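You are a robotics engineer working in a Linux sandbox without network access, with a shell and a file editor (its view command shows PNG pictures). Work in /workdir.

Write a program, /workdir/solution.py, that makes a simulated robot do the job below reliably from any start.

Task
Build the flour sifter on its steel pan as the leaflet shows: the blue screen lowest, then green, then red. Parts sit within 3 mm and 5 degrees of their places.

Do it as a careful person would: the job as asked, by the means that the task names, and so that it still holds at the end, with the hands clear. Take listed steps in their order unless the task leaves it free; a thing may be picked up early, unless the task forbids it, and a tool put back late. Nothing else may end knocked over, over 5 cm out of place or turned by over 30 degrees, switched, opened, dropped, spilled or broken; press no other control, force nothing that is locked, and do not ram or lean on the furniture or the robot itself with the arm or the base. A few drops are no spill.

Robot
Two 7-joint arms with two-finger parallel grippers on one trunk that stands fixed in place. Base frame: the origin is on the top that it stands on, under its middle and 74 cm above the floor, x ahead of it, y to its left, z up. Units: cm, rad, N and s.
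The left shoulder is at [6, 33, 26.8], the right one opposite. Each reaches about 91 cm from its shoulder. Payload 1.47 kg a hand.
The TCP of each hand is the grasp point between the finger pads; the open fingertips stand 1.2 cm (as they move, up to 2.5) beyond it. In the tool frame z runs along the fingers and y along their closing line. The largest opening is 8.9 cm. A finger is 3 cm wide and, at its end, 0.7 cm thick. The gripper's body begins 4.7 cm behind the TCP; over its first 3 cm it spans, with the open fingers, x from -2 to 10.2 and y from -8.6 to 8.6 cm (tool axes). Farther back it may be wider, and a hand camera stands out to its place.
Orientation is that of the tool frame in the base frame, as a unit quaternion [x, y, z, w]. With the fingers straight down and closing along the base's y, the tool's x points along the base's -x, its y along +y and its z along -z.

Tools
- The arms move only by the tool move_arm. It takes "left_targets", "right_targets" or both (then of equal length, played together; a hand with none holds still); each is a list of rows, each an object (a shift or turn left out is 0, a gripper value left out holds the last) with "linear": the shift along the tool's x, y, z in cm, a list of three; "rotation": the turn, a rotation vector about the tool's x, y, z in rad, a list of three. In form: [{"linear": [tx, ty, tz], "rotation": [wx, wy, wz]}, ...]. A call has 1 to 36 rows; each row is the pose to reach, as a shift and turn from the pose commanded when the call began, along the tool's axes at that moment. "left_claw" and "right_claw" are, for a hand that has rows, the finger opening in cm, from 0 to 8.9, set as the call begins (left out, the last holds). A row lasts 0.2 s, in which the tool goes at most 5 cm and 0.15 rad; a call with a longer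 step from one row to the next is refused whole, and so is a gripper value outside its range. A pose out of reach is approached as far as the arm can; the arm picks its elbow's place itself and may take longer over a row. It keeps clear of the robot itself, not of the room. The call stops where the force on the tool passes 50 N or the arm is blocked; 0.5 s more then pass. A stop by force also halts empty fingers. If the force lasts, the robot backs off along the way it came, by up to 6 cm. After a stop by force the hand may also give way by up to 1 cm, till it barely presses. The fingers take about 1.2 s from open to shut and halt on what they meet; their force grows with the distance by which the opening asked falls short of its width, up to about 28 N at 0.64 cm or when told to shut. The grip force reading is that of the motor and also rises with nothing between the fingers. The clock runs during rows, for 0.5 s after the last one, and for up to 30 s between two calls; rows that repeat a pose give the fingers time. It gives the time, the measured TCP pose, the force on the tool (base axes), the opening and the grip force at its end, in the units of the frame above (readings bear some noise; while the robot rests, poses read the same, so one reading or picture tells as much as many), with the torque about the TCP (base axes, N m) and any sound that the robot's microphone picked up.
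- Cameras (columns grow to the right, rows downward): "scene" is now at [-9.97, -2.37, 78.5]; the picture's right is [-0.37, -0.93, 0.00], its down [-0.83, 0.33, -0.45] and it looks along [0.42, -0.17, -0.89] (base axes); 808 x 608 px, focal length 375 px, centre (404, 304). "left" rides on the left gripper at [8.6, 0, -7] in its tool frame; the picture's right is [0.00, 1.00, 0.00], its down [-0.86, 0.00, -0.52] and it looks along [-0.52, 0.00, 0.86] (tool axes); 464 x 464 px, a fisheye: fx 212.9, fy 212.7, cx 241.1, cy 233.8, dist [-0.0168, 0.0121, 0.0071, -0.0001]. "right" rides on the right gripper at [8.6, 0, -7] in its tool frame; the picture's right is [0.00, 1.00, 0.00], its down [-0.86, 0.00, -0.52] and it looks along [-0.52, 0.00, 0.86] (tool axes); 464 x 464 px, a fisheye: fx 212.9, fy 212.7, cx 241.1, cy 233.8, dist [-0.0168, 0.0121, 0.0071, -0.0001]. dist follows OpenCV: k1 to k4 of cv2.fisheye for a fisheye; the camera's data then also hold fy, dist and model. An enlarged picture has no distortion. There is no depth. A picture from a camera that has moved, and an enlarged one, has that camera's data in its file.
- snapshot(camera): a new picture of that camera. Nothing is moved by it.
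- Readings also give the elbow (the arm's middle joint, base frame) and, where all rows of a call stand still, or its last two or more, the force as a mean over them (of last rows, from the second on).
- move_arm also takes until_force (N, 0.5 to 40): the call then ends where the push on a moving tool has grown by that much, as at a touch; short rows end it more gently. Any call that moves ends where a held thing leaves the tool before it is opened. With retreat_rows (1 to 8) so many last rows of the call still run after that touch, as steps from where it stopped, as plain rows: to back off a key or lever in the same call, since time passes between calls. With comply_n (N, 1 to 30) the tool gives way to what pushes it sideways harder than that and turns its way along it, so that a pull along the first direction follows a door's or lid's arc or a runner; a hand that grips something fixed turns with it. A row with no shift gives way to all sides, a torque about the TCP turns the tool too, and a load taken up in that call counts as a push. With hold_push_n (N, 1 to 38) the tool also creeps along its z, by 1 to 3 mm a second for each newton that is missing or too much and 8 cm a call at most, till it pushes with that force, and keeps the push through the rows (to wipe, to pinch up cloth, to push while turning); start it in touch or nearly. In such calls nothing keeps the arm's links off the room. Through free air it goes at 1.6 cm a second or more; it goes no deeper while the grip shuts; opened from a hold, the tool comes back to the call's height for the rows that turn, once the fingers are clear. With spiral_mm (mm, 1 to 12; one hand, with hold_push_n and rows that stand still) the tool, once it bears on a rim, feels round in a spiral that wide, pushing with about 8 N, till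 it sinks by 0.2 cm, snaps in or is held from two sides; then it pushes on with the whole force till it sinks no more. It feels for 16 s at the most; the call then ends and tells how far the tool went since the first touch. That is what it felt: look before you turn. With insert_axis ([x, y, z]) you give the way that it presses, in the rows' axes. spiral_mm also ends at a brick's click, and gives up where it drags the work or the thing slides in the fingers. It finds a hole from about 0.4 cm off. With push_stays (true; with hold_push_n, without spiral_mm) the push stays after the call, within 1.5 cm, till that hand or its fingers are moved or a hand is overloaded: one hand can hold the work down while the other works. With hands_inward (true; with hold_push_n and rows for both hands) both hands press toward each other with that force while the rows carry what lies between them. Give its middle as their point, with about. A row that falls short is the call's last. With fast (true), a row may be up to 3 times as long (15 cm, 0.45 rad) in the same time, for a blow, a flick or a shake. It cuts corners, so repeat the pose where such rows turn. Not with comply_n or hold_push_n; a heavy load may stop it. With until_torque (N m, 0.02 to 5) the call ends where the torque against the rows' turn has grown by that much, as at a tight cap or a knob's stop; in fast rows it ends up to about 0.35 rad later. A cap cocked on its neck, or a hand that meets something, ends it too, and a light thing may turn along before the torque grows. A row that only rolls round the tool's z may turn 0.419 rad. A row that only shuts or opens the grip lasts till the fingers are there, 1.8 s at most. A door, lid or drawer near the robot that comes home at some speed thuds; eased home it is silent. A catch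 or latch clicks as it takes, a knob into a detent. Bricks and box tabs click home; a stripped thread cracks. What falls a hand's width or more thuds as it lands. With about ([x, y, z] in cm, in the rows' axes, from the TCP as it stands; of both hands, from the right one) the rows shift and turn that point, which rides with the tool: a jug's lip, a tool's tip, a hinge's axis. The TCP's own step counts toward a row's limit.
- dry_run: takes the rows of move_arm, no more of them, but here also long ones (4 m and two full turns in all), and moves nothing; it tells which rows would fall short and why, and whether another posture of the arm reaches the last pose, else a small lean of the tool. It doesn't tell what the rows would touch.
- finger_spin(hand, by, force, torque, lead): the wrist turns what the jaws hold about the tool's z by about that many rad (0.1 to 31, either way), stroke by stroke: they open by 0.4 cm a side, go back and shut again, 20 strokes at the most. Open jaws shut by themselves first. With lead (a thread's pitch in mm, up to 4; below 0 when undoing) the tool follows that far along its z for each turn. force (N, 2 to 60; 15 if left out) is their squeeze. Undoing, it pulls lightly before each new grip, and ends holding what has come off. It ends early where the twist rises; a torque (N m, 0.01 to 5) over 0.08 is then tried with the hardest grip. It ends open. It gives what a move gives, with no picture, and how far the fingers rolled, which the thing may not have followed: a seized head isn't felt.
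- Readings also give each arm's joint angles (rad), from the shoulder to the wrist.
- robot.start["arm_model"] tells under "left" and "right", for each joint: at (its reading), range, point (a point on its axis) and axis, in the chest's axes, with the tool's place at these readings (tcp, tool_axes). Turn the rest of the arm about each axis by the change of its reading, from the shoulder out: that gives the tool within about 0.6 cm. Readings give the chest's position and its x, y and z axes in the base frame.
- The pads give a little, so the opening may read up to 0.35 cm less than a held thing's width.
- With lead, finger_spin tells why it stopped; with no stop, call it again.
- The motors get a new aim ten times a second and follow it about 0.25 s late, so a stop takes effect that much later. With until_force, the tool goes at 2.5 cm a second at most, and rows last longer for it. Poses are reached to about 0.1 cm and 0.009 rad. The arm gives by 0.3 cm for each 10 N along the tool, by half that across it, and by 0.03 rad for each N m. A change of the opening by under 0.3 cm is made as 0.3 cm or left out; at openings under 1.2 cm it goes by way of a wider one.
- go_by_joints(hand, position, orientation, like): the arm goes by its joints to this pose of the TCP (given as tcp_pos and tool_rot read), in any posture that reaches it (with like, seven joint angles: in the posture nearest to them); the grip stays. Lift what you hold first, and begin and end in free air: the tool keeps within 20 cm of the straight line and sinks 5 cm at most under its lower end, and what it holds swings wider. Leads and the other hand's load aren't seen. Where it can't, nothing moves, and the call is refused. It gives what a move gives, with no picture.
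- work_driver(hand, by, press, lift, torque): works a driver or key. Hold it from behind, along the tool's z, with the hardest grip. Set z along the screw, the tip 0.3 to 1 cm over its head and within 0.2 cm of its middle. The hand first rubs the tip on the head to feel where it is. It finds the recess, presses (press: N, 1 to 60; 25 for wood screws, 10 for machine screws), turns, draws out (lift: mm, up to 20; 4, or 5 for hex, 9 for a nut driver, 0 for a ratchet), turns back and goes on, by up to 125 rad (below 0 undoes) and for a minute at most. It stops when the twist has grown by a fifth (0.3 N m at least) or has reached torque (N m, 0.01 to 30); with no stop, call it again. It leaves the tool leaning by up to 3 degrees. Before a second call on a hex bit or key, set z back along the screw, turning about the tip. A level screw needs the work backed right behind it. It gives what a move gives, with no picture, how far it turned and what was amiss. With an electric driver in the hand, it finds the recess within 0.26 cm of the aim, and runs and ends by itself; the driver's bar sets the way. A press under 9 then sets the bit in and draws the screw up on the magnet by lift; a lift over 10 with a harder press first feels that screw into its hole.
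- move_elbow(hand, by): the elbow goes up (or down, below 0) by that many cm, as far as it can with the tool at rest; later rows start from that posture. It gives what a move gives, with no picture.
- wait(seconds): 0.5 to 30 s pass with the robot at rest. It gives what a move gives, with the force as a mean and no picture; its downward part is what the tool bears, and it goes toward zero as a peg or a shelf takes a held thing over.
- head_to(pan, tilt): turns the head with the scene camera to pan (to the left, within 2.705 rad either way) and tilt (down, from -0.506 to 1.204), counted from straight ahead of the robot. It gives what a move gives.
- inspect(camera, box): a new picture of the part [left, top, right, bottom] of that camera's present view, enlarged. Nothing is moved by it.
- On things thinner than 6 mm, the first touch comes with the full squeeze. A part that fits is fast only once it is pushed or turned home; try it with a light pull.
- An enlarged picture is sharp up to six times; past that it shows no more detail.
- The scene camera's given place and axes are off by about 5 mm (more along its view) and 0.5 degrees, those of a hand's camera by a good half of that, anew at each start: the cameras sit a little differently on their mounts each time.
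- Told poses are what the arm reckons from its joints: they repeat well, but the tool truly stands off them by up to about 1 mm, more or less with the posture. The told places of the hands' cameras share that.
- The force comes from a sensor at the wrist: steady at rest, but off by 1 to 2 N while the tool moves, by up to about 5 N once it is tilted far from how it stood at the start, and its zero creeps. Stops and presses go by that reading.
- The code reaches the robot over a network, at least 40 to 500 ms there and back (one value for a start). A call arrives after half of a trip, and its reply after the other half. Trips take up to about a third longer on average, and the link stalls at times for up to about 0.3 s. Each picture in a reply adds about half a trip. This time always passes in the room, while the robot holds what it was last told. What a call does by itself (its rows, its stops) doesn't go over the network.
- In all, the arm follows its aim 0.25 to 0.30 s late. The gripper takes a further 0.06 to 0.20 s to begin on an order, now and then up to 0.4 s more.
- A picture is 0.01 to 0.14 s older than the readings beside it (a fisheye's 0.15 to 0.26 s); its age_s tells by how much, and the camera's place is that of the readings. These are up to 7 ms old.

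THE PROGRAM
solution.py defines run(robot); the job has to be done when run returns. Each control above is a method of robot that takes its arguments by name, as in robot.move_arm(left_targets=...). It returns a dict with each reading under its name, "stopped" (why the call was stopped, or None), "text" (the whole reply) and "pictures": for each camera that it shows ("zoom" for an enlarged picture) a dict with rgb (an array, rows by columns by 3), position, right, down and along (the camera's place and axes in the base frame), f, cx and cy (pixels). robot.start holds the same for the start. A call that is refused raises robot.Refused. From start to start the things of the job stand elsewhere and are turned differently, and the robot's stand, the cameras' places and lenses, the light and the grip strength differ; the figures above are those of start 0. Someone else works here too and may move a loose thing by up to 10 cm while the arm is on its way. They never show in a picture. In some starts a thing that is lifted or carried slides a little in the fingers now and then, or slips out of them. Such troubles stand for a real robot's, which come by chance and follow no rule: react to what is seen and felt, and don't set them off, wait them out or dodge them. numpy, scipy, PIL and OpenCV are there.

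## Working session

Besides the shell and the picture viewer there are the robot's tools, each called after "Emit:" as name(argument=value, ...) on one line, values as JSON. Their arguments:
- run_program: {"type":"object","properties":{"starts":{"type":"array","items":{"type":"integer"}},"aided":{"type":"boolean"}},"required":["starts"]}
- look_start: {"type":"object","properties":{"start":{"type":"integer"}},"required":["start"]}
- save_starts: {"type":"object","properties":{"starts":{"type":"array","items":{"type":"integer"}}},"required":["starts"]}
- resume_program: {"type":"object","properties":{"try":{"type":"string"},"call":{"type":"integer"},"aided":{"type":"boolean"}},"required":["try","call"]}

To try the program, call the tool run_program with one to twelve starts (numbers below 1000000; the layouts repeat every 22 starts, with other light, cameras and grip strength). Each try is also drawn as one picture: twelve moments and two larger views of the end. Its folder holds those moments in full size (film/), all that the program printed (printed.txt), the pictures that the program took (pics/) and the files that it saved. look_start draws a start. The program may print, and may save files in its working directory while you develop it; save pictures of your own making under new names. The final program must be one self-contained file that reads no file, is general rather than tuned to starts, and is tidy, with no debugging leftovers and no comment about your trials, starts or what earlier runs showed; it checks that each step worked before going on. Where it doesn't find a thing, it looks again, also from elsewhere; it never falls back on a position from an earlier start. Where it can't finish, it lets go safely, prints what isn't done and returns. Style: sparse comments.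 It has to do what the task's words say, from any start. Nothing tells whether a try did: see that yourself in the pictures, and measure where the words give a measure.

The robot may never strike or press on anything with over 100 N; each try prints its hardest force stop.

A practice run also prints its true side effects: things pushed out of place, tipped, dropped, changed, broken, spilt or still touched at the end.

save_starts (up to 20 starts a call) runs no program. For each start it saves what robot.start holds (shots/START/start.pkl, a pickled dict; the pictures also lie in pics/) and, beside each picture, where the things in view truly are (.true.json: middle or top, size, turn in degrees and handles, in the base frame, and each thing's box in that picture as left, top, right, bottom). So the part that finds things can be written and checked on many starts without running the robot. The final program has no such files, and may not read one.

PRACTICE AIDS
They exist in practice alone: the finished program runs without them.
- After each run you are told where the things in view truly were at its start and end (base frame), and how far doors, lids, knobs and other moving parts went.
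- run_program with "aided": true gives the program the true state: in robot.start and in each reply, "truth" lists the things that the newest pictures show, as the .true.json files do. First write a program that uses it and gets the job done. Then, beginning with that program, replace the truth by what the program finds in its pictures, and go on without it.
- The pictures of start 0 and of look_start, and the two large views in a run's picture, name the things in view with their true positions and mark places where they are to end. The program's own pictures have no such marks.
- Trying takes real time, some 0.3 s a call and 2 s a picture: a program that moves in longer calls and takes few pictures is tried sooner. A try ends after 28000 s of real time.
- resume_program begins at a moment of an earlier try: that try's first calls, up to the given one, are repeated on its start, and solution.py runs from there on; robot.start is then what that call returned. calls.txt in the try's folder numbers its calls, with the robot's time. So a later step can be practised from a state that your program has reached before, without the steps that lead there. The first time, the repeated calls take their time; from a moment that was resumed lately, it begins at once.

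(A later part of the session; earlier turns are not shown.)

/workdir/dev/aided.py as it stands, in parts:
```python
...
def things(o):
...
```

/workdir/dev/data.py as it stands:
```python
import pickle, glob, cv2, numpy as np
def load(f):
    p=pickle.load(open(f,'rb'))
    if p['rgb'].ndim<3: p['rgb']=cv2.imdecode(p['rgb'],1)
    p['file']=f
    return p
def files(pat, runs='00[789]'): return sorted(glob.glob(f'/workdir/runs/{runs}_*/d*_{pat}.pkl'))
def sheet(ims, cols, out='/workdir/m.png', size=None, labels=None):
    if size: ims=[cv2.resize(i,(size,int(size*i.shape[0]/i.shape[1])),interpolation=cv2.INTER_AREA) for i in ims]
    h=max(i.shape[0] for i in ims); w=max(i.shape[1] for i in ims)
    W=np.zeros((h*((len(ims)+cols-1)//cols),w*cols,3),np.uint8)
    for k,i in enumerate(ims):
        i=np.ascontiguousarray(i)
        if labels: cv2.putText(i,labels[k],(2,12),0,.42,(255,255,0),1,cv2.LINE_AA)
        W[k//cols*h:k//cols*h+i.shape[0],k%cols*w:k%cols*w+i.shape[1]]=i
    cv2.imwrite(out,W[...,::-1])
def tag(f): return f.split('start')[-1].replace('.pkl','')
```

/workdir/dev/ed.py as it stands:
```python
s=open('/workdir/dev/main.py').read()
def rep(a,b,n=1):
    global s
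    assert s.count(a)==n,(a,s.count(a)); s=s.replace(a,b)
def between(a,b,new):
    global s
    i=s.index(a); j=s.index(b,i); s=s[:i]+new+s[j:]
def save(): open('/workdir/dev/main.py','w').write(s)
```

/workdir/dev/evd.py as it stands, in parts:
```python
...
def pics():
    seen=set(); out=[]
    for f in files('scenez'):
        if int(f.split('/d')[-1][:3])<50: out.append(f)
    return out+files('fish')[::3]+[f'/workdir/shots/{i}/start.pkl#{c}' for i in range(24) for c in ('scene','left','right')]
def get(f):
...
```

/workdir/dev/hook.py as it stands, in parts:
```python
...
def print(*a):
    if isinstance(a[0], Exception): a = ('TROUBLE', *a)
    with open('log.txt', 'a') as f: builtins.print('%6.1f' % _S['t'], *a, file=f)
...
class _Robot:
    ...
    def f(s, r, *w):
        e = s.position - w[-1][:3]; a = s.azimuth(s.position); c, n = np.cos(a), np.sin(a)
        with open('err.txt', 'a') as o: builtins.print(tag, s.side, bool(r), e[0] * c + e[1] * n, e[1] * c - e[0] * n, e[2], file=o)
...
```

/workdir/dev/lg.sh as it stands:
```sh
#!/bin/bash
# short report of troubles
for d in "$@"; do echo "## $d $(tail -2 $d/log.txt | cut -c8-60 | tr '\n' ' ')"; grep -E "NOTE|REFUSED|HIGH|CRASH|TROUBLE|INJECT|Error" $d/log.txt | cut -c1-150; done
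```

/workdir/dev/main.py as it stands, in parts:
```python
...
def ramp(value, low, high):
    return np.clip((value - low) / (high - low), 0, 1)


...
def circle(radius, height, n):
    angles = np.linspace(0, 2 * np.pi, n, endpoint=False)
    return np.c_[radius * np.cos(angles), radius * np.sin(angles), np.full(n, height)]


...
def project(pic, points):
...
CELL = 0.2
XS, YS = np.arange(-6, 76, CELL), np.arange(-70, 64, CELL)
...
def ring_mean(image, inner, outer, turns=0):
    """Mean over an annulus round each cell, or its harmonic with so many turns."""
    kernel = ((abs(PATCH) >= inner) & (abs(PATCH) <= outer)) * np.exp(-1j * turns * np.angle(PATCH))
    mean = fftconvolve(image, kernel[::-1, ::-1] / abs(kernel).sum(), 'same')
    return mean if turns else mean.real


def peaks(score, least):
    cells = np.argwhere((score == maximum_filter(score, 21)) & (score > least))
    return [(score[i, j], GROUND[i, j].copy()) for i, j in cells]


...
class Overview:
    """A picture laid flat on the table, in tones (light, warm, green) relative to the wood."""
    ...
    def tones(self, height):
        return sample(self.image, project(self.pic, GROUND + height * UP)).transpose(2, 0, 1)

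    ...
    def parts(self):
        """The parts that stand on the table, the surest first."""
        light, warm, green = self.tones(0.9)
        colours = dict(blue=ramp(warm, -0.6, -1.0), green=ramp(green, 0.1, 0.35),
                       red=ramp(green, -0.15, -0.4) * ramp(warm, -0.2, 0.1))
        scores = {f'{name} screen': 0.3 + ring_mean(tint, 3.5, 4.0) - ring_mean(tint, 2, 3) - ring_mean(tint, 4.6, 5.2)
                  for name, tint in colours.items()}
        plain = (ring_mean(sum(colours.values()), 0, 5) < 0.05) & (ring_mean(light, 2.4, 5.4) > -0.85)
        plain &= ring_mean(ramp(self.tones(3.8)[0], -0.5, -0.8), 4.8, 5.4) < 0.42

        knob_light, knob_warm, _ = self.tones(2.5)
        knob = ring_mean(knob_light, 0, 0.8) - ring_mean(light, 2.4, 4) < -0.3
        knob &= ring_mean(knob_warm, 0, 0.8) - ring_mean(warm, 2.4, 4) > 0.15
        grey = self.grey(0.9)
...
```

Emit:
run_program(starts=[154,157,159,160,161,162,163,164,165,166], aided=true)

```text
start 154: the program ran to its end; ended at 801 s after 475 calls; force stops 0; side effects: none; picture: runs/022_start154/film.png
truly, at the start (base frame, cm): sifter pan middle [36.4, -22.2, 1.8], turned -92.0 degrees; sieve frame middle [11.9, -6.0, 2.0], turned -95.0 degrees; fine screen middle [34.2, -33.4, 1.1], turned -4.0 degrees; sweeper middle [43.8, 2.6, 0.8], turned 51.0 degrees; sieve frame middle [19.4, -48.1, 2.0], turned 2.0 degrees; medium screen middle [46.1, -11.7, 1.1], turned -91.0 degrees; sweeper middle [38.8, -55.5, 0.8], turned 158.0 degrees; sieve frame middle [24.8, 1.8, 2.0], turned 161.0 degrees; coarse screen middle [31.4, -45.6, 1.1], turned -91.0 degrees; sweeper middle [22.2, -23.4, 0.8], turned 32.0 degrees; sifter lid middle [46.0, -34.2, 1.5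], turned -66.0 degrees; flour sifter leaflet middle [63.4, -23.0, 13.3], turned -90.0 degrees; spindle middle [41.5, 17.8, 8.1], turned -90.0 degrees; spindle holder middle [41.5, 17.8, 1.5], turned -90.0 degrees; crank middle [46.5, 29.9, 1.9], turned -90.0 degrees; setting ring middle [39.5, 26.5, 0.5], turned -90.0 degrees
truly, at the end (base frame, cm): sifter pan middle [11.8, -13.9, 1.8], turned -54.0 degrees; sieve frame middle [11.7, -13.9, 8.2], turned -60.0 degrees; sieve frame middle [11.7, -13.9, 11.5], turned 152.0 degrees; medium screen middle [11.7, -14.0, 8.3], turned -137.0 degrees; sweeper middle [11.0, -13.9, 8.4], turned 172.0 degrees; sieve frame middle [11.8, -13.9, 4.9], turned 149.0 degrees; coarse screen middle [8.9, -59.5, 1.1], turned -136.0 degrees; sweeper middle [29.6, -39.0, 0.8], turned 17.0 degrees; sifter lid middle [42.7, -21.7, 1.5], turned -81.0 degrees

start 157: the program ran to its end; ended at 344 s after 229 calls; force stops 0; side effects: none; picture: runs/022_start157/film.png
truly, at the start (base frame, cm): sifter pan middle [45.2, -18.5, 1.8], turned 12.0 degrees; sieve frame middle [25.8, 14.3, 2.0], turned 84.0 degrees; fine screen middle [19.2, 2.5, 1.1], turned 116.0 degrees; sweeper middle [36.3, 23.3, 0.8], turned 60.0 degrees; sieve frame middle [32.7, 2.4, 2.0], turned 161.0 degrees; medium screen middle [59.1, 27.9, 1.1], turned 100.0 degrees; sweeper middle [33.3, -11.2, 0.8], turned -7.0 degrees; sieve frame middle [24.8, 32.0, 2.0], turned -63.0 degrees; coarse screen middle [21.2, -16.5, 1.1], turned 61.0 degrees; sweeper middle [42.4, 14.1, 0.8], turned -105.0 degrees; sifter lid middle [46.9, 2.0, 1.5], turned 163.0 degrees; flour sifter leaflet middle [63.7, 0.3, 13.3], turned -90.0 degrees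; spindle middle [41.5, 42.8, 8.1], turned -90.0 degrees; spindle holder middle [41.5, 42.8, 1.5], turned -90.0 degrees
truly, at the end (base frame, cm): sifter pan middle [45.2, -18.5, 1.8], turned 12.0 degrees; sieve frame middle [45.2, -18.5, 8.2], turned 40.0 degrees; fine screen middle [45.2, -18.5, 5.0], turned 86.0 degrees; sweeper middle [45.8, -18.0, 11.7], turned 30.0 degrees; sieve frame middle [45.2, -18.5, 4.9], turned 130.0 degrees; medium screen middle [45.2, -18.6, 8.3], turned 55.0 degrees; sweeper middle [45.9, -18.6, 5.1], turned -7.0 degrees; sieve frame middle [45.2, -18.5, 11.5], turned -63.0 degrees; coarse screen middle [45.2, -18.5, 11.6], turned 46.0 degrees; sweeper middle [44.9, -19.3, 8.4], turned -115.0 degrees; sifter lid middle [45.2, -18.5, 14.3], turned 152.0 degrees

start 159: the program ran to its end; ended at 372 s after 228 calls; force stops 0; side effects: none; picture: runs/022_start159/film.png
truly, at the start (base frame, cm): sifter pan middle [36.5, -4.9, 1.8], turned -94.0 degrees; sieve frame middle [21.3, 3.1, 2.0], turned 151.0 degrees; fine screen middle [28.9, -19.3, 1.1], turned -74.0 degrees; sweeper middle [33.6, 5.6, 0.8], turned 148.0 degrees; sieve frame middle [15.4, -11.9, 2.0], turned -57.0 degrees; medium screen middle [52.4, 28.9, 1.1], turned 120.0 degrees; sweeper middle [49.5, -30.4, 0.8], turned -156.0 degrees; sieve frame middle [31.3, 17.5, 2.0], turned 105.0 degrees; coarse screen middle [34.0, -32.1, 1.1], turned -64.0 degrees; sweeper middle [42.2, 9.5, 0.8], turned 90.0 degrees; sifter lid middle [48.5, -10.0, 1.5], turned -90.0 degrees; flour sifter leaflet middle [64.0, -1.8, 13.3], turned -89.0 degrees; light switch rocker middle [73.4, -55.0, 45.3], turned to 7.0 degrees (shut -7.0, open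 7.0)
truly, at the end (base frame, cm): sifter pan middle [36.5, -4.9, 1.8], turned -94.0 degrees; sieve frame middle [36.5, -4.9, 4.9], turned 123.0 degrees; fine screen middle [36.5, -4.8, 5.0], turned -60.0 degrees; sweeper middle [36.0, -4.2, 11.7], turned 127.0 degrees; sieve frame middle [36.5, -4.9, 8.2], turned -72.0 degrees; medium screen middle [36.5, -4.9, 8.3], turned 90.0 degrees; sweeper middle [36.3, -5.6, 5.1], turned -111.0 degrees; sieve frame middle [36.5, -4.9, 11.5], turned 91.0 degrees; coarse screen middle [36.5, -4.8, 11.6], turned -19.0 degrees; sweeper middle [37.0, -4.3, 8.4], turned 45.0 degrees; sifter lid middle [36.5, -4.9, 14.3], turned 15.0 degrees
truly, parts that move: light switch rocker turns from -7 (shut) to 7 (open) degrees: 7 at the start, 7 to 7 on the way, 7 at the end

start 160: the program ran to its end; ended at 421 s after 277 calls; force stops 0; side effects: none; picture: runs/022_start160/film.png
truly, at the start (base frame, cm): sifter pan middle [27.6, 3.0, 1.8], turned 89.0 degrees; sieve frame middle [10.0, 10.3, 2.0], turned -101.0 degrees; fine screen middle [28.7, -8.1, 1.1], turned -99.0 degrees; sweeper middle [48.2, 32.3, 0.8], turned -166.0 degrees; sieve frame middle [13.7, -4.8, 2.0], turned -149.0 degrees; medium screen middle [32.5, 16.2, 1.1], turned -114.0 degrees; sweeper middle [36.5, -26.6, 0.8], turned 169.0 degrees; sieve frame middle [21.6, 35.4, 2.0], turned 78.0 degrees; coarse screen middle [12.4, -20.6, 1.1], turned -41.0 degrees; sweeper middle [22.3, 20.2, 0.8], turned -11.0 degrees; sifter lid middle [42.9, 0.1, 1.5], turned -98.0 degrees; flour sifter leaflet middle [58.5, 1.8, 13.3], turned -90.0 degrees
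truly, at the end (base frame, cm): sifter pan middle [48.7, -26.8, 1.8], turned 28.0 degrees; sieve frame middle [48.7, -26.8, 4.9], turned -177.0 degrees; fine screen middle [48.7, -26.8, 5.0], turned -131.0 degrees; sweeper middle [49.2, -26.2, 11.7], turned 50.0 degrees; sieve frame middle [48.7, -26.7, 8.2], turned 151.0 degrees; medium screen middle [48.8, -26.8, 8.3], turned -155.0 degrees; sweeper middle [47.9, -26.7, 5.1], turned 174.0 degrees; sieve frame middle [48.7, -26.7, 11.5], turned 79.0 degrees; sweeper middle [48.6, -27.5, 8.4], turned -101.0 degrees; sifter lid middle [48.6, -26.7, 14.3], turned -134.0 degrees

start 161: the program ran to its end; ended at 519 s after 328 calls; force stops 0; side effects: none; picture: runs/022_start161/film.png
truly, at the start (base frame, cm): sifter pan middle [35.1, 2.3, 1.8], turned -83.0 degrees; sieve frame middle [21.3, 12.5, 2.0], turned -64.0 degrees; fine screen middle [35.5, -9.9, 1.1], turned -94.0 degrees; sweeper middle [11.4, 15.3, 0.8], turned -179.0 degrees; sieve frame middle [13.8, -3.8, 2.0], turned 171.0 degrees; medium screen middle [35.7, 15.7, 1.1], turned -62.0 degrees; sweeper middle [41.0, -20.0, 0.8], turned 139.0 degrees; sieve frame middle [49.6, 32.4, 2.0], turned -175.0 degrees; coarse screen middle [29.1, -27.5, 1.1], turned -14.0 degrees; sweeper middle [46.0, 18.6, 0.8], turned -87.0 degrees; sifter lid middle [48.5, -5.0, 1.5], turned -90.0 degrees; flour sifter leaflet middle [64.2, 1.1, 13.3], turned -90.0 degrees; spindle middle [41.5, 42.8, 8.1], turned -90.0 degrees; spindle holder middle [41.5, 42.8, 1.5], turned -90.0 degrees
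truly, at the end (base frame, cm): sifter pan middle [26.5, -16.5, 1.8], turned -66.0 degrees; sieve frame middle [26.6, -16.5, 4.9], turned -5.0 degrees; fine screen middle [26.6, -16.5, 5.0], turned -63.0 degrees; sweeper middle [25.8, -16.4, 11.7], turned -178.0 degrees; sieve frame middle [26.6, -16.5, 8.2], turned 171.0 degrees; medium screen middle [26.6, -16.5, 8.3], turned -76.0 degrees; sweeper middle [26.2, -15.9, 5.1], turned 124.0 degrees; sieve frame middle [26.5, -16.4, 11.5], turned 155.0 degrees; coarse screen middle [26.6, -16.4, 11.6], turned 16.0 degrees; sweeper middle [27.0, -17.1, 8.4], turned -57.0 degrees; sifter lid middle [26.6, -16.5, 14.3], turned -60.0 degrees

start 162: the program ran to its end; ended at 592 s after 315 calls; force stops 0; side effects: none; picture: runs/022_start162/film.png
truly, at the start (base frame, cm): sifter pan middle [31.1, 1.7, 1.8], turned -178.0 degrees; sieve frame middle [12.2, 10.2, 2.0], turned -108.0 degrees; fine screen middle [32.0, -10.4, 1.1], turned -99.0 degrees; sweeper middle [49.5, 31.3, 0.8], turned 11.0 degrees; sieve frame middle [13.5, -4.0, 2.0], turned -118.0 degrees; medium screen middle [27.7, 15.5, 1.1], turned -82.0 degrees; sweeper middle [32.4, -24.9, 0.8], turned 172.0 degrees; sieve frame middle [19.9, 27.8, 2.0], turned -177.0 degrees; coarse screen middle [10.8, -17.9, 1.1], turned -94.0 degrees; sweeper middle [39.9, 14.2, 0.8], turned 166.0 degrees; sifter lid middle [43.5, -5.0, 1.5], turned -90.0 degrees; flour sifter leaflet middle [58.4, 2.0, 13.3], turned -90.0 degrees
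truly, at the end (base frame, cm): sifter pan middle [5.1, 19.3, 1.8], turned -103.0 degrees; sieve frame middle [-5.9, 20.2, 2.0], turned -139.0 degrees; sweeper middle [21.9, 3.7, 0.8], turned -29.0 degrees; sieve frame middle [5.1, 19.3, 4.9], turned -149.0 degrees; medium screen middle [5.2, 19.4, 8.3], turned -114.0 degrees; sweeper middle [45.1, -34.4, 0.8], turned 127.0 degrees; sieve frame middle [5.2, 19.4, 8.2], turned 167.0 degrees; coarse screen middle [10.8, -17.9, 1.1], turned -94.0 degrees; sweeper middle [4.9, 20.0, 5.1], turned 121.0 degrees; sifter lid middle [43.5, -5.0, 1.5], turned -90.0 degrees; bush middle [20.5, 46.5, 0.9], turned -90.0 degrees; spindle middle [36.5, 42.8, 8.1], turned -90.0 degrees; ring burr middle [26.8, 49.0, 1.2], turned -90.0 degrees; spacer middle [19.5, 52.5, 0.5], turned -90.0 degrees; spindle holder middle [36.5, 42.8, 1.5], turned -90.0 degrees; bush middle [19.5, 58.5, 0.9], turned -90.0 degrees

start 163: the program ran to its end; ended at 414 s after 258 calls; force stops 0; side effects: none; picture: runs/022_start163/film.png
truly, at the start (base frame, cm): sifter pan middle [35.2, -4.0, 1.8], turned -88.0 degrees; sieve frame middle [21.3, 0.8, 2.0], turned -154.0 degrees; fine screen middle [47.4, -26.3, 1.1], turned -180.0 degrees; sweeper middle [46.0, 26.1, 0.8], turned -96.0 degrees; sieve frame middle [20.7, -11.5, 2.0], turned 85.0 degrees; medium screen middle [35.1, 13.9, 1.1], turned -98.0 degrees; sweeper middle [32.5, -14.5, 0.8], turned -58.0 degrees; sieve frame middle [23.2, 26.5, 2.0], turned 97.0 degrees; coarse screen middle [27.7, -35.8, 1.1], turned -70.0 degrees; sweeper middle [47.2, 11.0, 0.8], turned -140.0 degrees; sifter lid middle [46.6, -6.0, 1.5], turned 177.0 degrees; flour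 sifter leaflet middle [63.4, -3.0, 13.3], turned -90.0 degrees; spindle middle [41.5, 37.8, 8.1], turned -90.0 degrees
truly, at the end (base frame, cm): sifter pan middle [34.1, 3.7, 1.8], turned -86.0 degrees; sieve frame middle [34.2, 3.7, 4.9], turned -148.0 degrees; fine screen middle [34.2, 3.8, 5.0], turned -135.0 degrees; sweeper middle [33.7, 3.1, 11.7], turned -125.0 degrees; sieve frame middle [34.2, 3.7, 8.2], turned 82.0 degrees; medium screen middle [34.2, 3.7, 8.3], turned -98.0 degrees; sweeper middle [34.8, 3.4, 5.1], turned -28.0 degrees; sieve frame middle [34.2, 3.6, 11.5], turned 94.0 degrees; coarse screen middle [34.1, 3.7, 11.6], turned -25.0 degrees; sweeper middle [33.6, 3.2, 8.4], turned -137.0 degrees; sifter lid middle [34.2, 3.6, 14.3], turned 177.0 degrees

start 164: the program ran to its end; ended at 352 s after 229 calls; force stops 0; side effects: none; picture: runs/022_start164/film.png
truly, at the start (base frame, cm): sifter pan middle [26.6, 6.0, 1.8], turned -48.0 degrees; sieve frame middle [5.8, 16.5, 2.0], turned -24.0 degrees; fine screen middle [27.5, -13.4, 1.1], turned -63.0 degrees; sweeper middle [18.9, 18.5, 0.8], turned 26.0 degrees; sieve frame middle [12.8, -11.7, 2.0], turned -2.0 degrees; medium screen middle [40.8, 13.6, 1.1], turned -147.0 degrees; sweeper middle [37.9, -19.6, 0.8], turned -179.0 degrees; sieve frame middle [39.4, 29.9, 2.0], turned 94.0 degrees; coarse screen middle [29.1, -27.2, 1.1], turned 174.0 degrees; sweeper middle [13.6, -1.7, 0.8], turned -167.0 degrees; sifter lid middle [43.5, -5.0, 1.5], turned -90.0 degrees; flour sifter leaflet middle [58.4, 2.0, 13.3], turned -90.0 degrees
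truly, at the end (base frame, cm): sifter pan middle [26.6, 6.0, 1.8], turned -48.0 degrees; sieve frame middle [26.7, 6.0, 11.5], turned -25.0 degrees; fine screen middle [26.6, 6.1, 5.0], turned -63.0 degrees; sieve frame middle [26.7, 6.0, 8.2], turned 28.0 degrees; medium screen middle [26.7, 6.0, 8.3], turned -162.0 degrees; sweeper middle [26.2, 5.4, 8.4], turned -132.0 degrees; sieve frame middle [26.6, 6.1, 4.9], turned 54.0 degrees; coarse screen middle [26.7, 6.0, 11.6], turned -141.0 degrees; sifter lid middle [26.7, 5.9, 14.3], turned -75.0 degrees

start 165: the program ran to its end; ended at 488 s after 285 calls; force stops 0; side effects: none; picture: runs/022_start165/film.png
truly, at the start (base frame, cm): sifter pan middle [27.7, 5.4, 1.8], turned 85.0 degrees; sieve frame middle [16.4, 6.5, 2.0], turned 85.0 degrees; fine screen middle [41.7, -7.5, 1.1], turned -65.0 degrees; sweeper middle [20.2, 16.6, 0.8], turned -74.0 degrees; sieve frame middle [15.9, -7.1, 2.0], turned -108.0 degrees; medium screen middle [35.5, 22.1, 1.1], turned -176.0 degrees; sweeper middle [38.9, -29.5, 0.8], turned -96.0 degrees; sieve frame middle [22.5, 33.7, 2.0], turned 15.0 degrees; coarse screen middle [28.2, -32.2, 1.1], turned 15.0 degrees; sweeper middle [19.8, -21.4, 0.8], turned 136.0 degrees; sifter lid middle [40.7, 6.0, 1.5], turned -34.0 degrees; flour sifter leaflet middle [58.5, 5.2, 13.3], turned -90.0 degrees; spindle middle [36.5, 42.8, 8.1], turned -90.0 degrees
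truly, at the end (base frame, cm): sifter pan middle [11.8, -20.3, 1.8], turned 71.0 degrees; sieve frame middle [11.8, -20.3, 8.2], turned 89.0 degrees; fine screen middle [11.9, -20.3, 5.0], turned -96.0 degrees; sweeper middle [12.3, -20.9, 5.1], turned -60.0 degrees; sieve frame middle [11.8, -20.3, 4.9], turned -109.0 degrees; medium screen middle [11.8, -20.3, 8.3], turned -132.0 degrees; sweeper middle [12.4, -20.7, 8.4], turned -36.0 degrees; sieve frame middle [11.9, -20.3, 11.5], turned 44.0 degrees; coarse screen middle [11.9, -20.3, 11.6], turned 75.0 degrees; sweeper middle [11.2, -20.2, 11.7], turned 167.0 degrees; sifter lid middle [11.9, -20.4, 14.3], turned -34.0 degrees

start 166: the program ran to its end; ended at 553 s after 349 calls; force stops 0; side effects: none; picture: runs/022_start166/film.png
truly, at the start (base frame, cm): sifter pan middle [32.4, 0.2, 1.8], turned 3.0 degrees; sieve frame middle [17.5, 12.2, 2.0], turned 135.0 degrees; fine screen middle [31.5, -18.0, 1.1], turned -77.0 degrees; sweeper middle [47.8, 12.0, 0.8], turned -110.0 degrees; sieve frame middle [10.5, -16.6, 2.0], turned 79.0 degrees; medium screen middle [37.2, 18.9, 1.1], turned 161.0 degrees; sweeper middle [46.3, -21.1, 0.8], turned 131.0 degrees; sieve frame middle [24.1, 29.6, 2.0], turned 141.0 degrees; coarse screen middle [32.9, -37.9, 1.1], turned 91.0 degrees; sweeper middle [16.3, -2.1, 0.8], turned 35.0 degrees; sifter lid middle [46.7, -3.9, 1.5], turned -98.0 degrees; flour sifter leaflet middle [63.4, -3.0, 13.3], turned -90.0 degrees; light switch rocker middle [73.4, -55.0, 45.3], turned to 7.0 degrees (shut -7.0, open 7.0)
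truly, at the end (base frame, cm): sifter pan middle [12.8, -2.2, 1.8], turned -26.0 degrees; sieve frame middle [12.8, -2.2, 8.2], turned 143.0 degrees; fine screen middle [12.7, -2.2, 5.0], turned 17.0 degrees; sweeper middle [12.5, -1.5, 11.7], turned 111.0 degrees; sieve frame middle [12.8, -2.2, 4.9], turned 82.0 degrees; medium screen middle [12.8, -2.3, 8.3], turned -139.0 degrees; sweeper middle [12.1, -2.6, 8.4], turned -154.0 degrees; sieve frame middle [12.8, -2.2, 11.5], turned 126.0 degrees; coarse screen middle [12.8, -2.2, 11.6], turned 50.0 degrees; sweeper middle [12.5, -1.5, 5.1], turned 109.0 degrees; sifter lid middle [12.8, -2.2, 14.3], turned -23.0 degrees
truly, parts that move: light switch rocker turns from -7 (shut) to 7 (open) degrees: 7 at the start, 7 to 7 on the way, 7 at the end
```

```bash
cd /workdir && dev/lg.sh runs/022* | cut -c1-130 | uniq -f1 -c; grep -E "MOVED|scramble:" runs/022_start154/log.txt runs/022_start162/log.txt | cut -c1-160; grep -h "scramble:" runs/022*/log.txt | cut -c8-100 | sort | uniq -c
```

```text
      1 ## runs/022_start154 Not done: red screen, sweeper, lid cpu 52.2 
      1  259.9    seat False [-0.01  0.05  0.42] HIGH
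      1  266.0    seat False [-0.05  0.02  0.87] HIGH
      8  488.4 TROUBLE no red screen is found within reach
      1 ## runs/022_start157 The sifter is built. cpu 7.9 
      1 ## runs/022_start159 The sifter is built. cpu 7.8 
      1 ## runs/022_start160 The sifter is built. cpu 8.9 
      1  126.9    NOTE move_arm stopped in row 5 (right hand): the held thing left the tool; the commanded pose is now the measured one []
      1 ## runs/022_start161 The sifter is built. cpu 9.2 
      1 ## runs/022_start162 Not done: sweeper, frame, red screen, sweeper, lid cpu 12.5 
      1  241.3    NOTE move_arm stopped in row 12 (right hand): the held thing left the tool; the commanded pose is now the measured one [
      1  241.3 TROUBLE right arm: stopped in row 12 (right hand): the held thing left the tool; the commanded pose is now the measured one
      1  363.7 TROUBLE the sweeper is not between the fingers
      1  553.5    NOTE move_arm stopped in row 16 (right hand): the held thing left the tool; the commanded pose is now the measured one [
      1  553.5 TROUBLE right arm: stopped in row 16 (right hand): the held thing left the tool; the commanded pose is now the measured one
      1  580.1    NOTE move_arm None ["left hand out of reach, approached as far as the arm can: row 12 (row 12: the arm would meet the ro
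      1  580.1 TROUBLE left arm: fell short
      1  580.1 TROUBLE the stack is not clear to build on
      1  581.2    NOTE move_arm None ["left hand out of reach, approached as far as the arm can: row 1 (row 1: the arm would meet the robo
      1  581.2 TROUBLE left arm: fell short
      1  582.2    NOTE move_arm None ["left hand out of reach, approached as far as the arm can: row 1 (row 1: the arm would meet the robo
      1  582.2 TROUBLE left arm: fell short
      1  583.2    NOTE move_arm None ["left hand out of reach, approached as far as the arm can: row 1 (row 1: the arm would meet the robo
      1  583.2 TROUBLE left arm: fell short
      1  584.2    NOTE move_arm None ["left hand out of reach, approached as far as the arm can: row 1 (row 1: the arm would meet the robo
      1  584.2 TROUBLE left arm: fell short
      1  585.1    NOTE move_arm None ["left hand out of reach, approached as far as the arm can: row 1 (row 1: the arm would meet the robo
      1  585.1 TROUBLE left arm: fell short
      1  586.1    NOTE move_arm None ["left hand out of reach, approached as far as the arm can: row 1 (row 1: the arm would meet the robo
      1  586.1 TROUBLE left arm: fell short
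      1  587.1    NOTE move_arm None ["left hand out of reach, approached as far as the arm can: row 1 (row 1: the arm would meet the robo
      1  587.1 TROUBLE left arm: fell short
      1  588.1    NOTE move_arm None ["left hand out of reach, approached as far as the arm can: row 1 (row 1: the arm would meet the robo
      1  588.1 TROUBLE left arm: fell short
      1  589.2    NOTE move_arm None ["left hand out of reach, approached as far as the arm can: row 1 (row 1: the arm would meet the robo
      1  589.2 TROUBLE left arm: fell short
      1 ## runs/022_start163 The sifter is built. cpu 8.4 
      1 ## runs/022_start164 The sifter is built. cpu 7.9 
      1 ## runs/022_start165 The sifter is built. cpu 8.6 
      1 ## runs/022_start166 The sifter is built. cpu 10.2 
      1  270.8 TROUBLE the blue screen is not between the fingers
runs/022_start154/log.txt:  51.0 MOVED frame [16.    4.58]
runs/022_start154/log.txt:  86.4 MOVED green screen [ 28.42 -14.25]
runs/022_start154/log.txt: 110.4 MOVED pan [ 11.7  -13.99]
runs/022_start154/log.txt: 136.0 MOVED lid [ 42.05 -21.87]
runs/022_start154/log.txt: 160.6 MOVED red screen [  8.69 -58.97]
runs/022_start154/log.txt: 188.6 MOVED sweeper [ 28.29 -39.31]
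runs/022_start162/log.txt:  50.0 MOVED sweeper [ 37.85 -17.84]
runs/022_start162/log.txt:  75.9 MOVED green screen [20.87 16.06]
runs/022_start162/log.txt: 115.0 MOVED pan [ 5.08 19.14]
runs/022_start162/log.txt: 142.9 MOVED frame [22.29  3.83]
runs/022_start162/log.txt: 169.7 MOVED sweeper [ 45.38 -35.1 ]
runs/022_start162/log.txt: 202.5 MOVED sweeper [35.87 16.29]
      1 scramble: right arm: stopped in row 5 (right hand): the held thing left the tool; the command
      1 scramble: the fingers met something on the way down to the green screen
      1 scramble: the fingers met something on the way down to the pan
      1 scramble: the frame is not where it was
      1 scramble: the lid is not where it was
      1 scramble: the sweeper is not between the fingers
```

```bash
cd /workdir && awk '$1>245 && $1<270' runs/022_start154/log.txt | grep -v drift | cut -c1-170;  awk '$1>455 && $1<530' runs/022_start154/log.txt | grep -v -e drift -e leaflets | cut -c1-200 | head -24; echo; awk '$1>215 && $1<262' runs/022_start162/log.txt | grep -v -e drift -e leaflets | cut -c1-220; awk '$1>525 && $1<582' runs/022_start162/log.txt | grep -v -e drift -e leaflets | cut -c1-320
```

```text
 245.7    fit 18 frame [24.9   1.6   0.33] d [-1.3  -1.    0.33] tilt [-0.  -0.5] f 500 score 0.72
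 255.8    fit 19 pan [ 11.72 -14.12   0.3 ] d [-1.08 -0.72  0.02] tilt [-0.2 -0.2] f 344 score 0.81
 255.8    fit 20 frame [11.26 -8.31  6.07] d [-0.05 -0.2  -0.02] tilt [-0.3  0.1] f 329 score 0.66
 255.8    held [0.18 0.1  0.02] o 0.51
 259.9    fit 21 frame [ 11.79 -14.09   3.67] d [ 0.07 -0.09  0.03] tilt [ 0.  -0.7] f 328 score 0.70
 259.9    held [ 0.11 -0.04 -0.03] o 0.51
 259.9    seat False [-0.01  0.05  0.42] HIGH
 262.0    fit 22 pan [ 11.75 -14.12   0.28] d [ 0.03  0.   -0.02] tilt [-0.1 -0.2] f 314 score 0.77
 262.0    fit 23 frame [11.47 -8.21  5.86] d [ 0.03 -0.07  0.01] tilt [ 0.  -0.3] f 325 score 0.66
 262.0    held [ 0.08 -0.01 -0.01] o 0.51
 266.0    fit 24 frame [ 11.82 -14.12   3.72] d [ 0.05 -0.1  -0.33] tilt [-0.1 -0.3] f 325 score 0.67
 266.0    held [ 0.11 -0.02  0.33] o 0.51
 266.0    seat False [-0.05  0.02  0.87] HIGH
 268.0    fit 25 pan [ 11.78 -14.08   0.31] d [0.03 0.04 0.02] tilt [-0.1 -0.2] f 320 score 0.79
 268.0    fit 26 frame [11.41 -8.28  5.56] d [ 0.   -0.06 -0.38] tilt [ 0.1 -0.2] f 325 score 0.64
 268.0    held [0.06 0.01 0.38] o 0.51
 455.8    fit 54 sweeper [ 11.16 -13.81   7.45] d [ 0.07 -0.04  0.1 ] tilt [-0.1 -0.1] f 1562 score 0.75
 455.8    fit 55 pan [ 11.09 -13.69   6.33] d [-0.03  0.02 -0.02] tilt [-0.2 -0.2] f 570 score 0.74
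 460.9    dry: right hand would fall short: row 11, 12, 13, 14, 15, 16, 17 (row 11: the arm would meet the robot's body; short by 0.9 cm and 0.0 rad; another posture of the ar
 460.9    dry: right hand would fall short: row 11, 12, 13, 14, 15, 16, 17 (row 11: the arm would meet the robot's body; short by 0.7 cm and 0.0 rad; another posture of the ar
 460.9    dry: right hand would fall short: row 12, 13, 14, 15, 16, 17, 18 (row 12: the arm would meet the robot's body; short by 1.2 cm and 0.017 rad; another posture of the 
 460.9    dry: right hand would fall short: row 12, 13, 14, 15, 16, 17, 18 (row 12: the arm would meet the robot's body; short by 1.9 cm and 0.052 rad; another posture of the 
 460.9    dry: right hand would fall short: row 11, 12, 13, 14, 15, 16, 17 (row 11: the arm would meet the robot's body; short by 0.4 cm and 0.0 rad; another posture of the ar
 460.9    dry: right hand would fall short: row 13, 14, 15, 16, 17, 18, 19 (row 13: the arm would meet the robot's body; short by 2.8 cm and 0.087 rad; another posture of the 
 460.9    dry: right hand would fall short: row 12, 13, 14, 15, 16, 17, 18, 19 (row 12: the arm would meet the robot's body; short by 0.6 cm and 0.052 rad; another posture of 
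 460.9    dry: right hand would fall short: row 13, 14, 15, 16, 17, 18, 19 (row 13: the arm would meet the robot's body; short by 6.8 cm and 0.524 rad; another posture of the 
 460.9    dry: right hand would fall short: row 13, 14, 15, 16, 17, 18 (row 13: the arm would meet the robot's body; short by 7.6 cm and 0.524 rad; another posture of the arm 
 460.9 == 7 frame right grasp [ 21.66 -51.17   4.5    0.52   0.  ] put [11.63 -9.69 14.    3.14  0.  ] clear 8.2
 468.3    fit 56 frame [ 18.89 -48.42  -0.26] d [-0.24 -0.53 -0.01] tilt [-0.1 -0.3] f 517 score 0.72
 481.0    fit 57 pan [ 12.22 -13.79   6.33] d [ 0.04  0.   -0.02] tilt [0.2 0.1] f 374 score 0.70
 481.0    fit 58 frame [ 17.63 -13.77  11.8 ] d [-0.05  0.04 -0.19] tilt [0.3 0.3] f 364 score 0.67
 481.0    held [0.05 0.04 0.19] o 0.51
 485.5    seat True [-0.02 -0.02  0.02] 
 488.4    fit 59 frame [ 12.22 -13.8    9.24] d [-0.   -0.02  0.01] tilt [0.1 0.2] f 645 score 0.67
 488.4    fit 60 pan [ 12.23 -13.81   9.63] d [ 0.02 -0.03 -0.  ] tilt [0.1 0.1] f 549 score 0.69
 488.4 TROUBLE no red screen is found within reach
 502.9   view 61 stack [ 11.67 -13.84] lid[ 44. -21.] sweeper[ 31. -39.] missing ['red screen']
 506.7   view 62 stack [ 11.67 -13.84] lid[ 44. -21.] sweeper[ 31. -39.] missing ['red screen']
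 509.3   view 63 stack [ 11.67 -13.84] lid[ 44. -21.] sweeper[ 31. -39.] missing ['red screen']
 512.8   view 64 stack [ 11.67 -13.84] lid[ 44. -21.] sweeper[ 31. -39.] missing ['red screen']

 218.1 SCRAMBLED
 219.3   view 8 stack [ 5.8 19. ] green screen[21. 16.] blue screen[ 32. -11.] lid[44. -5.] red screen[ 11. -18.] sweeper[ 38. -17.] sweeper[36. 16.] frame[23.  4.] frame[14. -4.] frame[21. 28.] sweeper[ 46. -35.] missin
 225.6 == 1 frame right grasp [26.77  1.74  4.5   1.05  0.  ] put [ 7.86 15.43  7.4   0.52  0.  ] clear 5.1
 231.7    fit 9 frame [22.14  3.93 -0.04] d [-1.06  0.13 -0.04] tilt [ 0.2 -0. ] f 498 score 0.66
 241.3    NOTE move_arm stopped in row 12 (right hand): the held thing left the tool; the commanded pose is now the measured one []
 241.3 TROUBLE right arm: stopped in row 12 (right hand): the held thing left the tool; the commanded pose is now the measured one
 256.2   view 10 stack [ 5.8 19. ] green screen[21. 16.] blue screen[ 32. -11.] lid[44. -5.] red screen[ 11. -18.] sweeper[ 38. -17.] sweeper[36. 16.] frame[14. -4.] frame[21. 28.] sweeper[ 46. -35.] frame[ 0. 16.] missi
 534.9 == 6 sweeper right grasp [ 39.98 -22.57   3.35   1.83  -0.35] put [ 4.57 18.72 10.95  3.93 -0.35] clear 3.1
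 543.0    fit 46 sweeper [ 39.29 -23.28  -0.11] d [-0.65  0.21 -0.05] tilt [-0.2  0.1] f 939 score 0.76
 553.5    NOTE move_arm stopped in row 16 (right hand): the held thing left the tool; the commanded pose is now the measured one ['heard: thud']
 553.5 TROUBLE right arm: stopped in row 16 (right hand): the held thing left the tool; the commanded pose is now the measured one
 567.2   view 47 stack [ 5.18 19.33] lid[44. -5.] red screen[ 11. -18.] sweeper[22.  4.] sweeper[ 46. -35.] missing ['frame']
 580.1    NOTE move_arm None ["left hand out of reach, approached as far as the arm can: row 12 (row 12: the arm would meet the robot's body; short by 2.9 cm and 0.017 rad)"]
 580.1 TROUBLE left arm: fell short
 580.1 TROUBLE the stack is not clear to build on
 581.2    NOTE move_arm None ["left hand out of reach, approached as far as the arm can: row 1 (row 1: the arm would meet the robot's body; short by 1.2 cm and 0.0 rad)"]
 581.2 TROUBLE left arm: fell short
```

```bash
cd /workdir && python3 - <<'E'
import sys; sys.path.insert(0,'dev')
from data import *
import main as M
ims=[];lab=[]
for n in (61,62,63):
    p=load(glob.glob(f'runs/022_start154/d{n:03d}_*')[0]); im=p['rgb'].copy()
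    u,v=M.project(p,[8.9,-59.5,1]); cv2.circle(im,(int(u),int(v)),25,(0,255,0),1); ims.append(im); lab.append(f'{n} {u:.0f},{v:.0f}')
    o=M.Overview(p); print(n,[(q.name,q.at[:2].round()) for q in o.parts()])
sheet(ims,3,size=560,labels=lab)
E
```

```text
61 [('lid', array([ 44., -21.])), ('sweeper', array([ 31., -39.]))]
62 [('sweeper', array([ 29., -39.]))]
63 [('lid', array([ 42., -22.])), ('sweeper', array([ 29., -39.]))]
```

View /workdir/m.png

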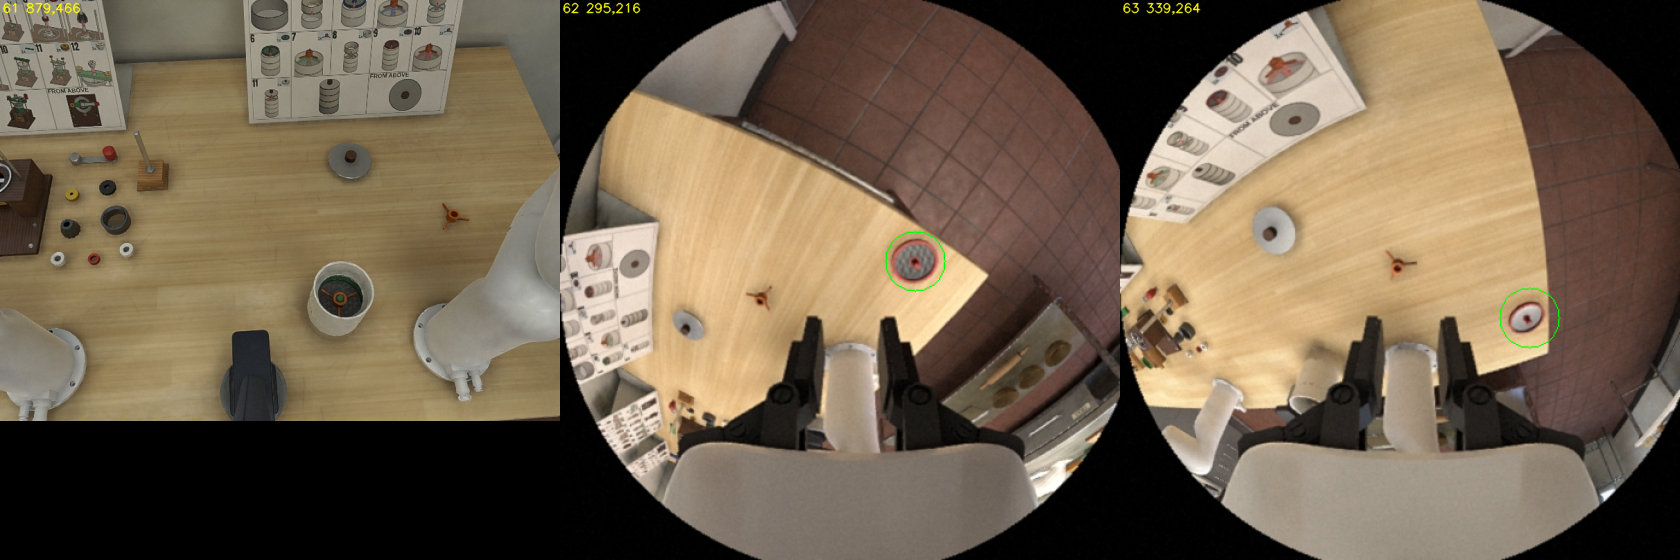

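```bash
cd /workdir && cat dev/evd2.py && python3 - <<'E'
import sys; sys.path.insert(0,'dev')
from data import *
import main as M
from main import *
for n in (62,63):
    p=load(glob.glob(f'runs/022_start154/d{n:03d}_*')[0]); o=Overview(p)
    light,warm,green=o.tones(0.9)
    i,j=int((8.9-XS[0])/CELL),int((-59.5-YS[0])/CELL)
    tint=ramp(green, -0.15, -0.4) * ramp(warm, -0.2, 0.1)
    sc=0.3 + ring_mean(tint, 3.5, 4.0) - ring_mean(tint, 2, 3) - ring_mean(tint, 4.6, 5.2)
    w=sc[i-6:i+7,j-6:j+7]; a,b=np.unravel_index(w.argmax(),w.shape); i+=a-6;j+=b-6
    print(n,w.max(),[ring_mean(tint,*r)[i,j].round(2) for r in((3.5,4),(2,3),(4.6,5.2))],'tones',[ring_mean(t,3.5,4)[i,j].round(2) for t in (light,warm,green)],'seen',ring_mean(o.seen,0,4.5)[i,j])
E
```

```text
import sys,time,os; sys.path.insert(0,'/workdir/dev')
os.environ['OMP_NUM_THREADS']='1'; os.environ['OPENBLAS_NUM_THREADS']='1'
from evd import get, pics
from data import *
from aided import things
import main as M
np.set_printoptions(precision=2,suppress=True,linewidth=200)
def one(f):
    p=get(f)
    if not p.get('truth'): return [],[]
    T=things(p); v=M.Overview(p); D=v.parts(); rows=[]
    l4=v.tones(3.8)[0]; l0=v.tones(0)[0]
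    F=[M.ring_mean(l4,4.8,5.4),M.ring_mean(l4,0,3.8),M.ring_mean(M.ramp(l4,-.5,-.8),4.8,5.4),M.ring_mean(M.ramp(l4,-.7,-1.0),0,3.8),M.ring_mean(l4,3.8,4.4)]
    for d in D:
        n,at=d.name.split()[0],d.at
        m=min([np.linalg.norm(t[1][:2]-at[:2]) for t in T if t[0]==n]+[99])
        st=[t[1] for t in T if t[0]=='pan']
        tall=any(t[1][2]>1 for t in T) and st and np.linalg.norm(np.cross(st[0]+[0,0,6]-p['position'],at-p['position']))/np.linalg.norm(at-p['position'])<9
        i,j=int(round((at[0]-M.XS[0])/M.CELL)),int(round((at[1]-M.YS[0])/M.CELL))
        if not tall: rows.append((f,n,at,np.array([x[i,j] for x in F]),m<2.5))
    miss=[(f,t[0],t[1]) for t in T if t[1][2]<.3 and all(np.linalg.norm(t[1]-d.at)>2.5 or d.name.split()[0]!=t[0] for d in D)]
    return rows,miss
nm=lambda f: tag(f)[-16:] if '#' not in f else f.split('shots/')[1].replace('/start.pkl','')
if __name__=='__main__':
    from multiprocessing import Pool
    t=time.time(); fs=pics()+files('view','01[3-9]'); R=Pool(2).map(one,fs); print(len(fs),time.time()-t)
    rows=sum([r[0] for r in R],[]); miss=sum([r[1] for r in R],[])
    for n in ('blue','green','red','sweeper','lid','frame','pan'):
        print(n,sum(r[1]==n and r[4] for r in rows),'miss',sum(m[1]==n for m in miss),'FP',[(nm(r[0]),r[2][:2].round())+((r[3],) if n=='frame' else ()) for r in rows if r[1]==n and not r[4]][:8])
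    print(np.percentile([r[3] for r in rows if r[1]=='frame' and r[4]],[0,1,5,50,95,99,100],axis=0))
62 0.5789238642556718 [np.float64(0.28), np.float64(-0.0), np.float64(-0.0)] tones [np.float64(-0.36), np.float64(0.17), np.float64(-0.22)] seen 0.9999999999999997
63 0.41524574755110344 [np.float64(0.12), np.float64(0.0), np.float64(0.0)] tones [np.float64(-0.47), np.float64(0.09), np.float64(-0.18)] seen 0.9999999999999999
```

```bash
cd /workdir && cat > dev/evs.py <<'E'
import sys,time,os; sys.path.insert(0,'/workdir/dev')
os.environ['OMP_NUM_THREADS']='1'; os.environ['OPENBLAS_NUM_THREADS']='1'
from evd import get, pics
from data import *
from aided import things
from main import *
import main as M
def one(f):
    p=get(f)
    if not p.get('truth'): return []
    T=things(p); v=Overview(p); light,warm,green=v.tones(.9); out=[]
    C=dict(blue=ramp(warm, -0.6, -1.0), green=ramp(green, 0.1, 0.35), red=ramp(green, -0.15, -0.4) * ramp(warm, -0.2, 0.1),
       blue2=ramp(warm, -0.5, -0.85), green2=ramp(green, 0.08, 0.28), red2=ramp(green, -0.1, -0.3) * ramp(warm, -0.25, 0.0))
    free=ring_mean(v.seen,0,4.5)>.97
    for k,t in C.items():
        sc=(ring_mean(t,3.5,4)-ring_mean(t,2,3)-ring_mean(t,4.6,5.2))*free
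        mine=[x[1] for x in T if x[0]==k.rstrip('2')]
        P=peaks(sc,.05)
        for x in mine:
            if x[2]<.3 and free[min(int((x[0]-XS[0])/CELL),len(XS)-1),int((x[1]-YS[0])/CELL)]: out.append((k,True,max([s for s,a in P if norm(a[:2]-x[:2])<2.5]+[0]),f,p.get('model')=='fisheye'))
        if not any(x[2]>.3 for x in mine):
            out+=[(k,False,s,f,p.get('model')=='fisheye') for s,a in P if all(norm(a[:2]-x[:2])>3.5 for x in mine)]
    return out
if __name__=='__main__':
    from multiprocessing import Pool
    fs=pics()+files('view','01[3-9]')+files('view','02[1-9]'); R=sum(Pool(2).map(one,fs),[]); print(len(fs))
    for k in ('blue','blue2','green','green2','red','red2'):
        for fish in (False,True):
            t=np.sort([r[2] for r in R if r[0]==k and r[1] and r[4]==fish]); f=np.sort([r[2] for r in R if r[0]==k and not r[1] and r[4]==fish])[::-1]
            print(k,'hand' if fish else 'head',len(t),'true pct 2/10/25/50',np.percentile(t,[2,10,25,50]).round(2),'false top',f[:5].round(2), len(f))
E
time python3 dev/evs.py
```

```text
684
blue head 161 true pct 2/10/25/50 [0.22 0.47 0.59 0.87] false top [0.1  0.09 0.09 0.09 0.09] 588
blue hand 186 true pct 2/10/25/50 [0.09 0.27 0.47 0.61] false top [0.11 0.11 0.11 0.1  0.1 ] 407
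blue2 head 161 true pct 2/10/25/50 [0.43 0.73 0.82 0.93] false top [0.27 0.27 0.19 0.17 0.17] 681
blue2 hand 186 true pct 2/10/25/50 [0.25 0.48 0.69 0.79] false top [0.18 0.12 0.11 0.11 0.11] 500
green head 204 true pct 2/10/25/50 [0.52 0.63 0.77 0.94] false top [0.09 0.09 0.09 0.09 0.09] 1077
green hand 263 true pct 2/10/25/50 [0.36 0.4  0.53 0.65] false top [0.11 0.11 0.11 0.11 0.1 ] 1049
green2 head 204 true pct 2/10/25/50 [0.73 0.85 0.92 0.98] false top [0.09 0.09 0.09 0.09 0.09] 1369
green2 hand 263 true pct 2/10/25/50 [0.55 0.59 0.73 0.82] false top [0.12 0.12 0.12 0.12 0.12] 1546
red head 217 true pct 2/10/25/50 [0.   0.47 0.61 0.86] false top [0.15 0.15 0.14 0.14 0.14] 1340
red hand 299 true pct 2/10/25/50 [0.   0.16 0.29 0.42] false top [0.15 0.14 0.14 0.14 0.14] 995
red2 head 217 true pct 2/10/25/50 [0.   0.64 0.89 0.96] false top [0.16 0.16 0.14 0.14 0.13] 1926
red2 hand 299 true pct 2/10/25/50 [0.13 0.34 0.54 0.71] false top [0.17 0.15 0.14 0.13 0.13] 1814
real	1m53.481s
user	2m54.696s
sys	0m40.666s
```

```bash
cd /workdir/dev && sed -i "s/files('view','01\[3-9\]')/files('view','01[3-9]')+files('view','02[1-9]')/" evd2.py && python3 evd2.py | cut -c1-330 | head -8 && python3 - <<'E'
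from ed import *
rep("""        colours = dict(blue=ramp(warm, -0.6, -1.0), green=ramp(green, 0.1, 0.35),
                       red=ramp(green, -0.15, -0.4) * ramp(warm, -0.2, 0.1))
""","""        colours = dict(blue=ramp(warm, -0.5, -0.85), green=ramp(green, 0.08, 0.28),
                       red=ramp(green, -0.1, -0.3) * ramp(warm, -0.25, 0))
""")
save()
E
python3 evd2.py | cut -c1-330 | head -8
```

```text
684 251.63613271713257
blue 179 miss 83 FP []
green 343 miss 191 FP []
red 283 miss 325 FP []
sweeper 933 miss 696 FP [('53/d074_view', array([ 30., -31.])), ('53/d107_view', array([ 30., -31.]))]
lid 383 miss 200 FP [('0#scene', array([44., 50.])), ('16#scene', array([ 40., -44.])), ('22#scene', array([43., 51.]))]
frame 701 miss 610 FP [('21#right', array([20.,  6.]), array([-0.68, -0.24,  0.29,  0.01, -0.27])), ('162/d029_view', array([45., -1.]), array([-0.01, -0.47, -0.  ,  0.09, -0.2 ]))]
pan 150 miss 494 FP [('15#right', array([ 46., -11.]))]
684 256.3500003814697
blue 201 miss 53 FP []
green 345 miss 189 FP []
red 355 miss 251 FP []
sweeper 933 miss 696 FP [('53/d074_view', array([ 30., -31.])), ('53/d107_view', array([ 30., -31.]))]
lid 383 miss 206 FP [('0#scene', array([44., 50.])), ('16#scene', array([ 40., -44.])), ('22#scene', array([43., 51.]))]
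frame 701 miss 610 FP [('21#right', array([20.,  6.]), array([-0.68, -0.24,  0.29,  0.01, -0.27])), ('162/d029_view', array([45., -1.]), array([-0.01, -0.47, -0.  ,  0.09, -0.2 ]))]
pan 150 miss 495 FP [('15#right', array([ 46., -11.]))]
```

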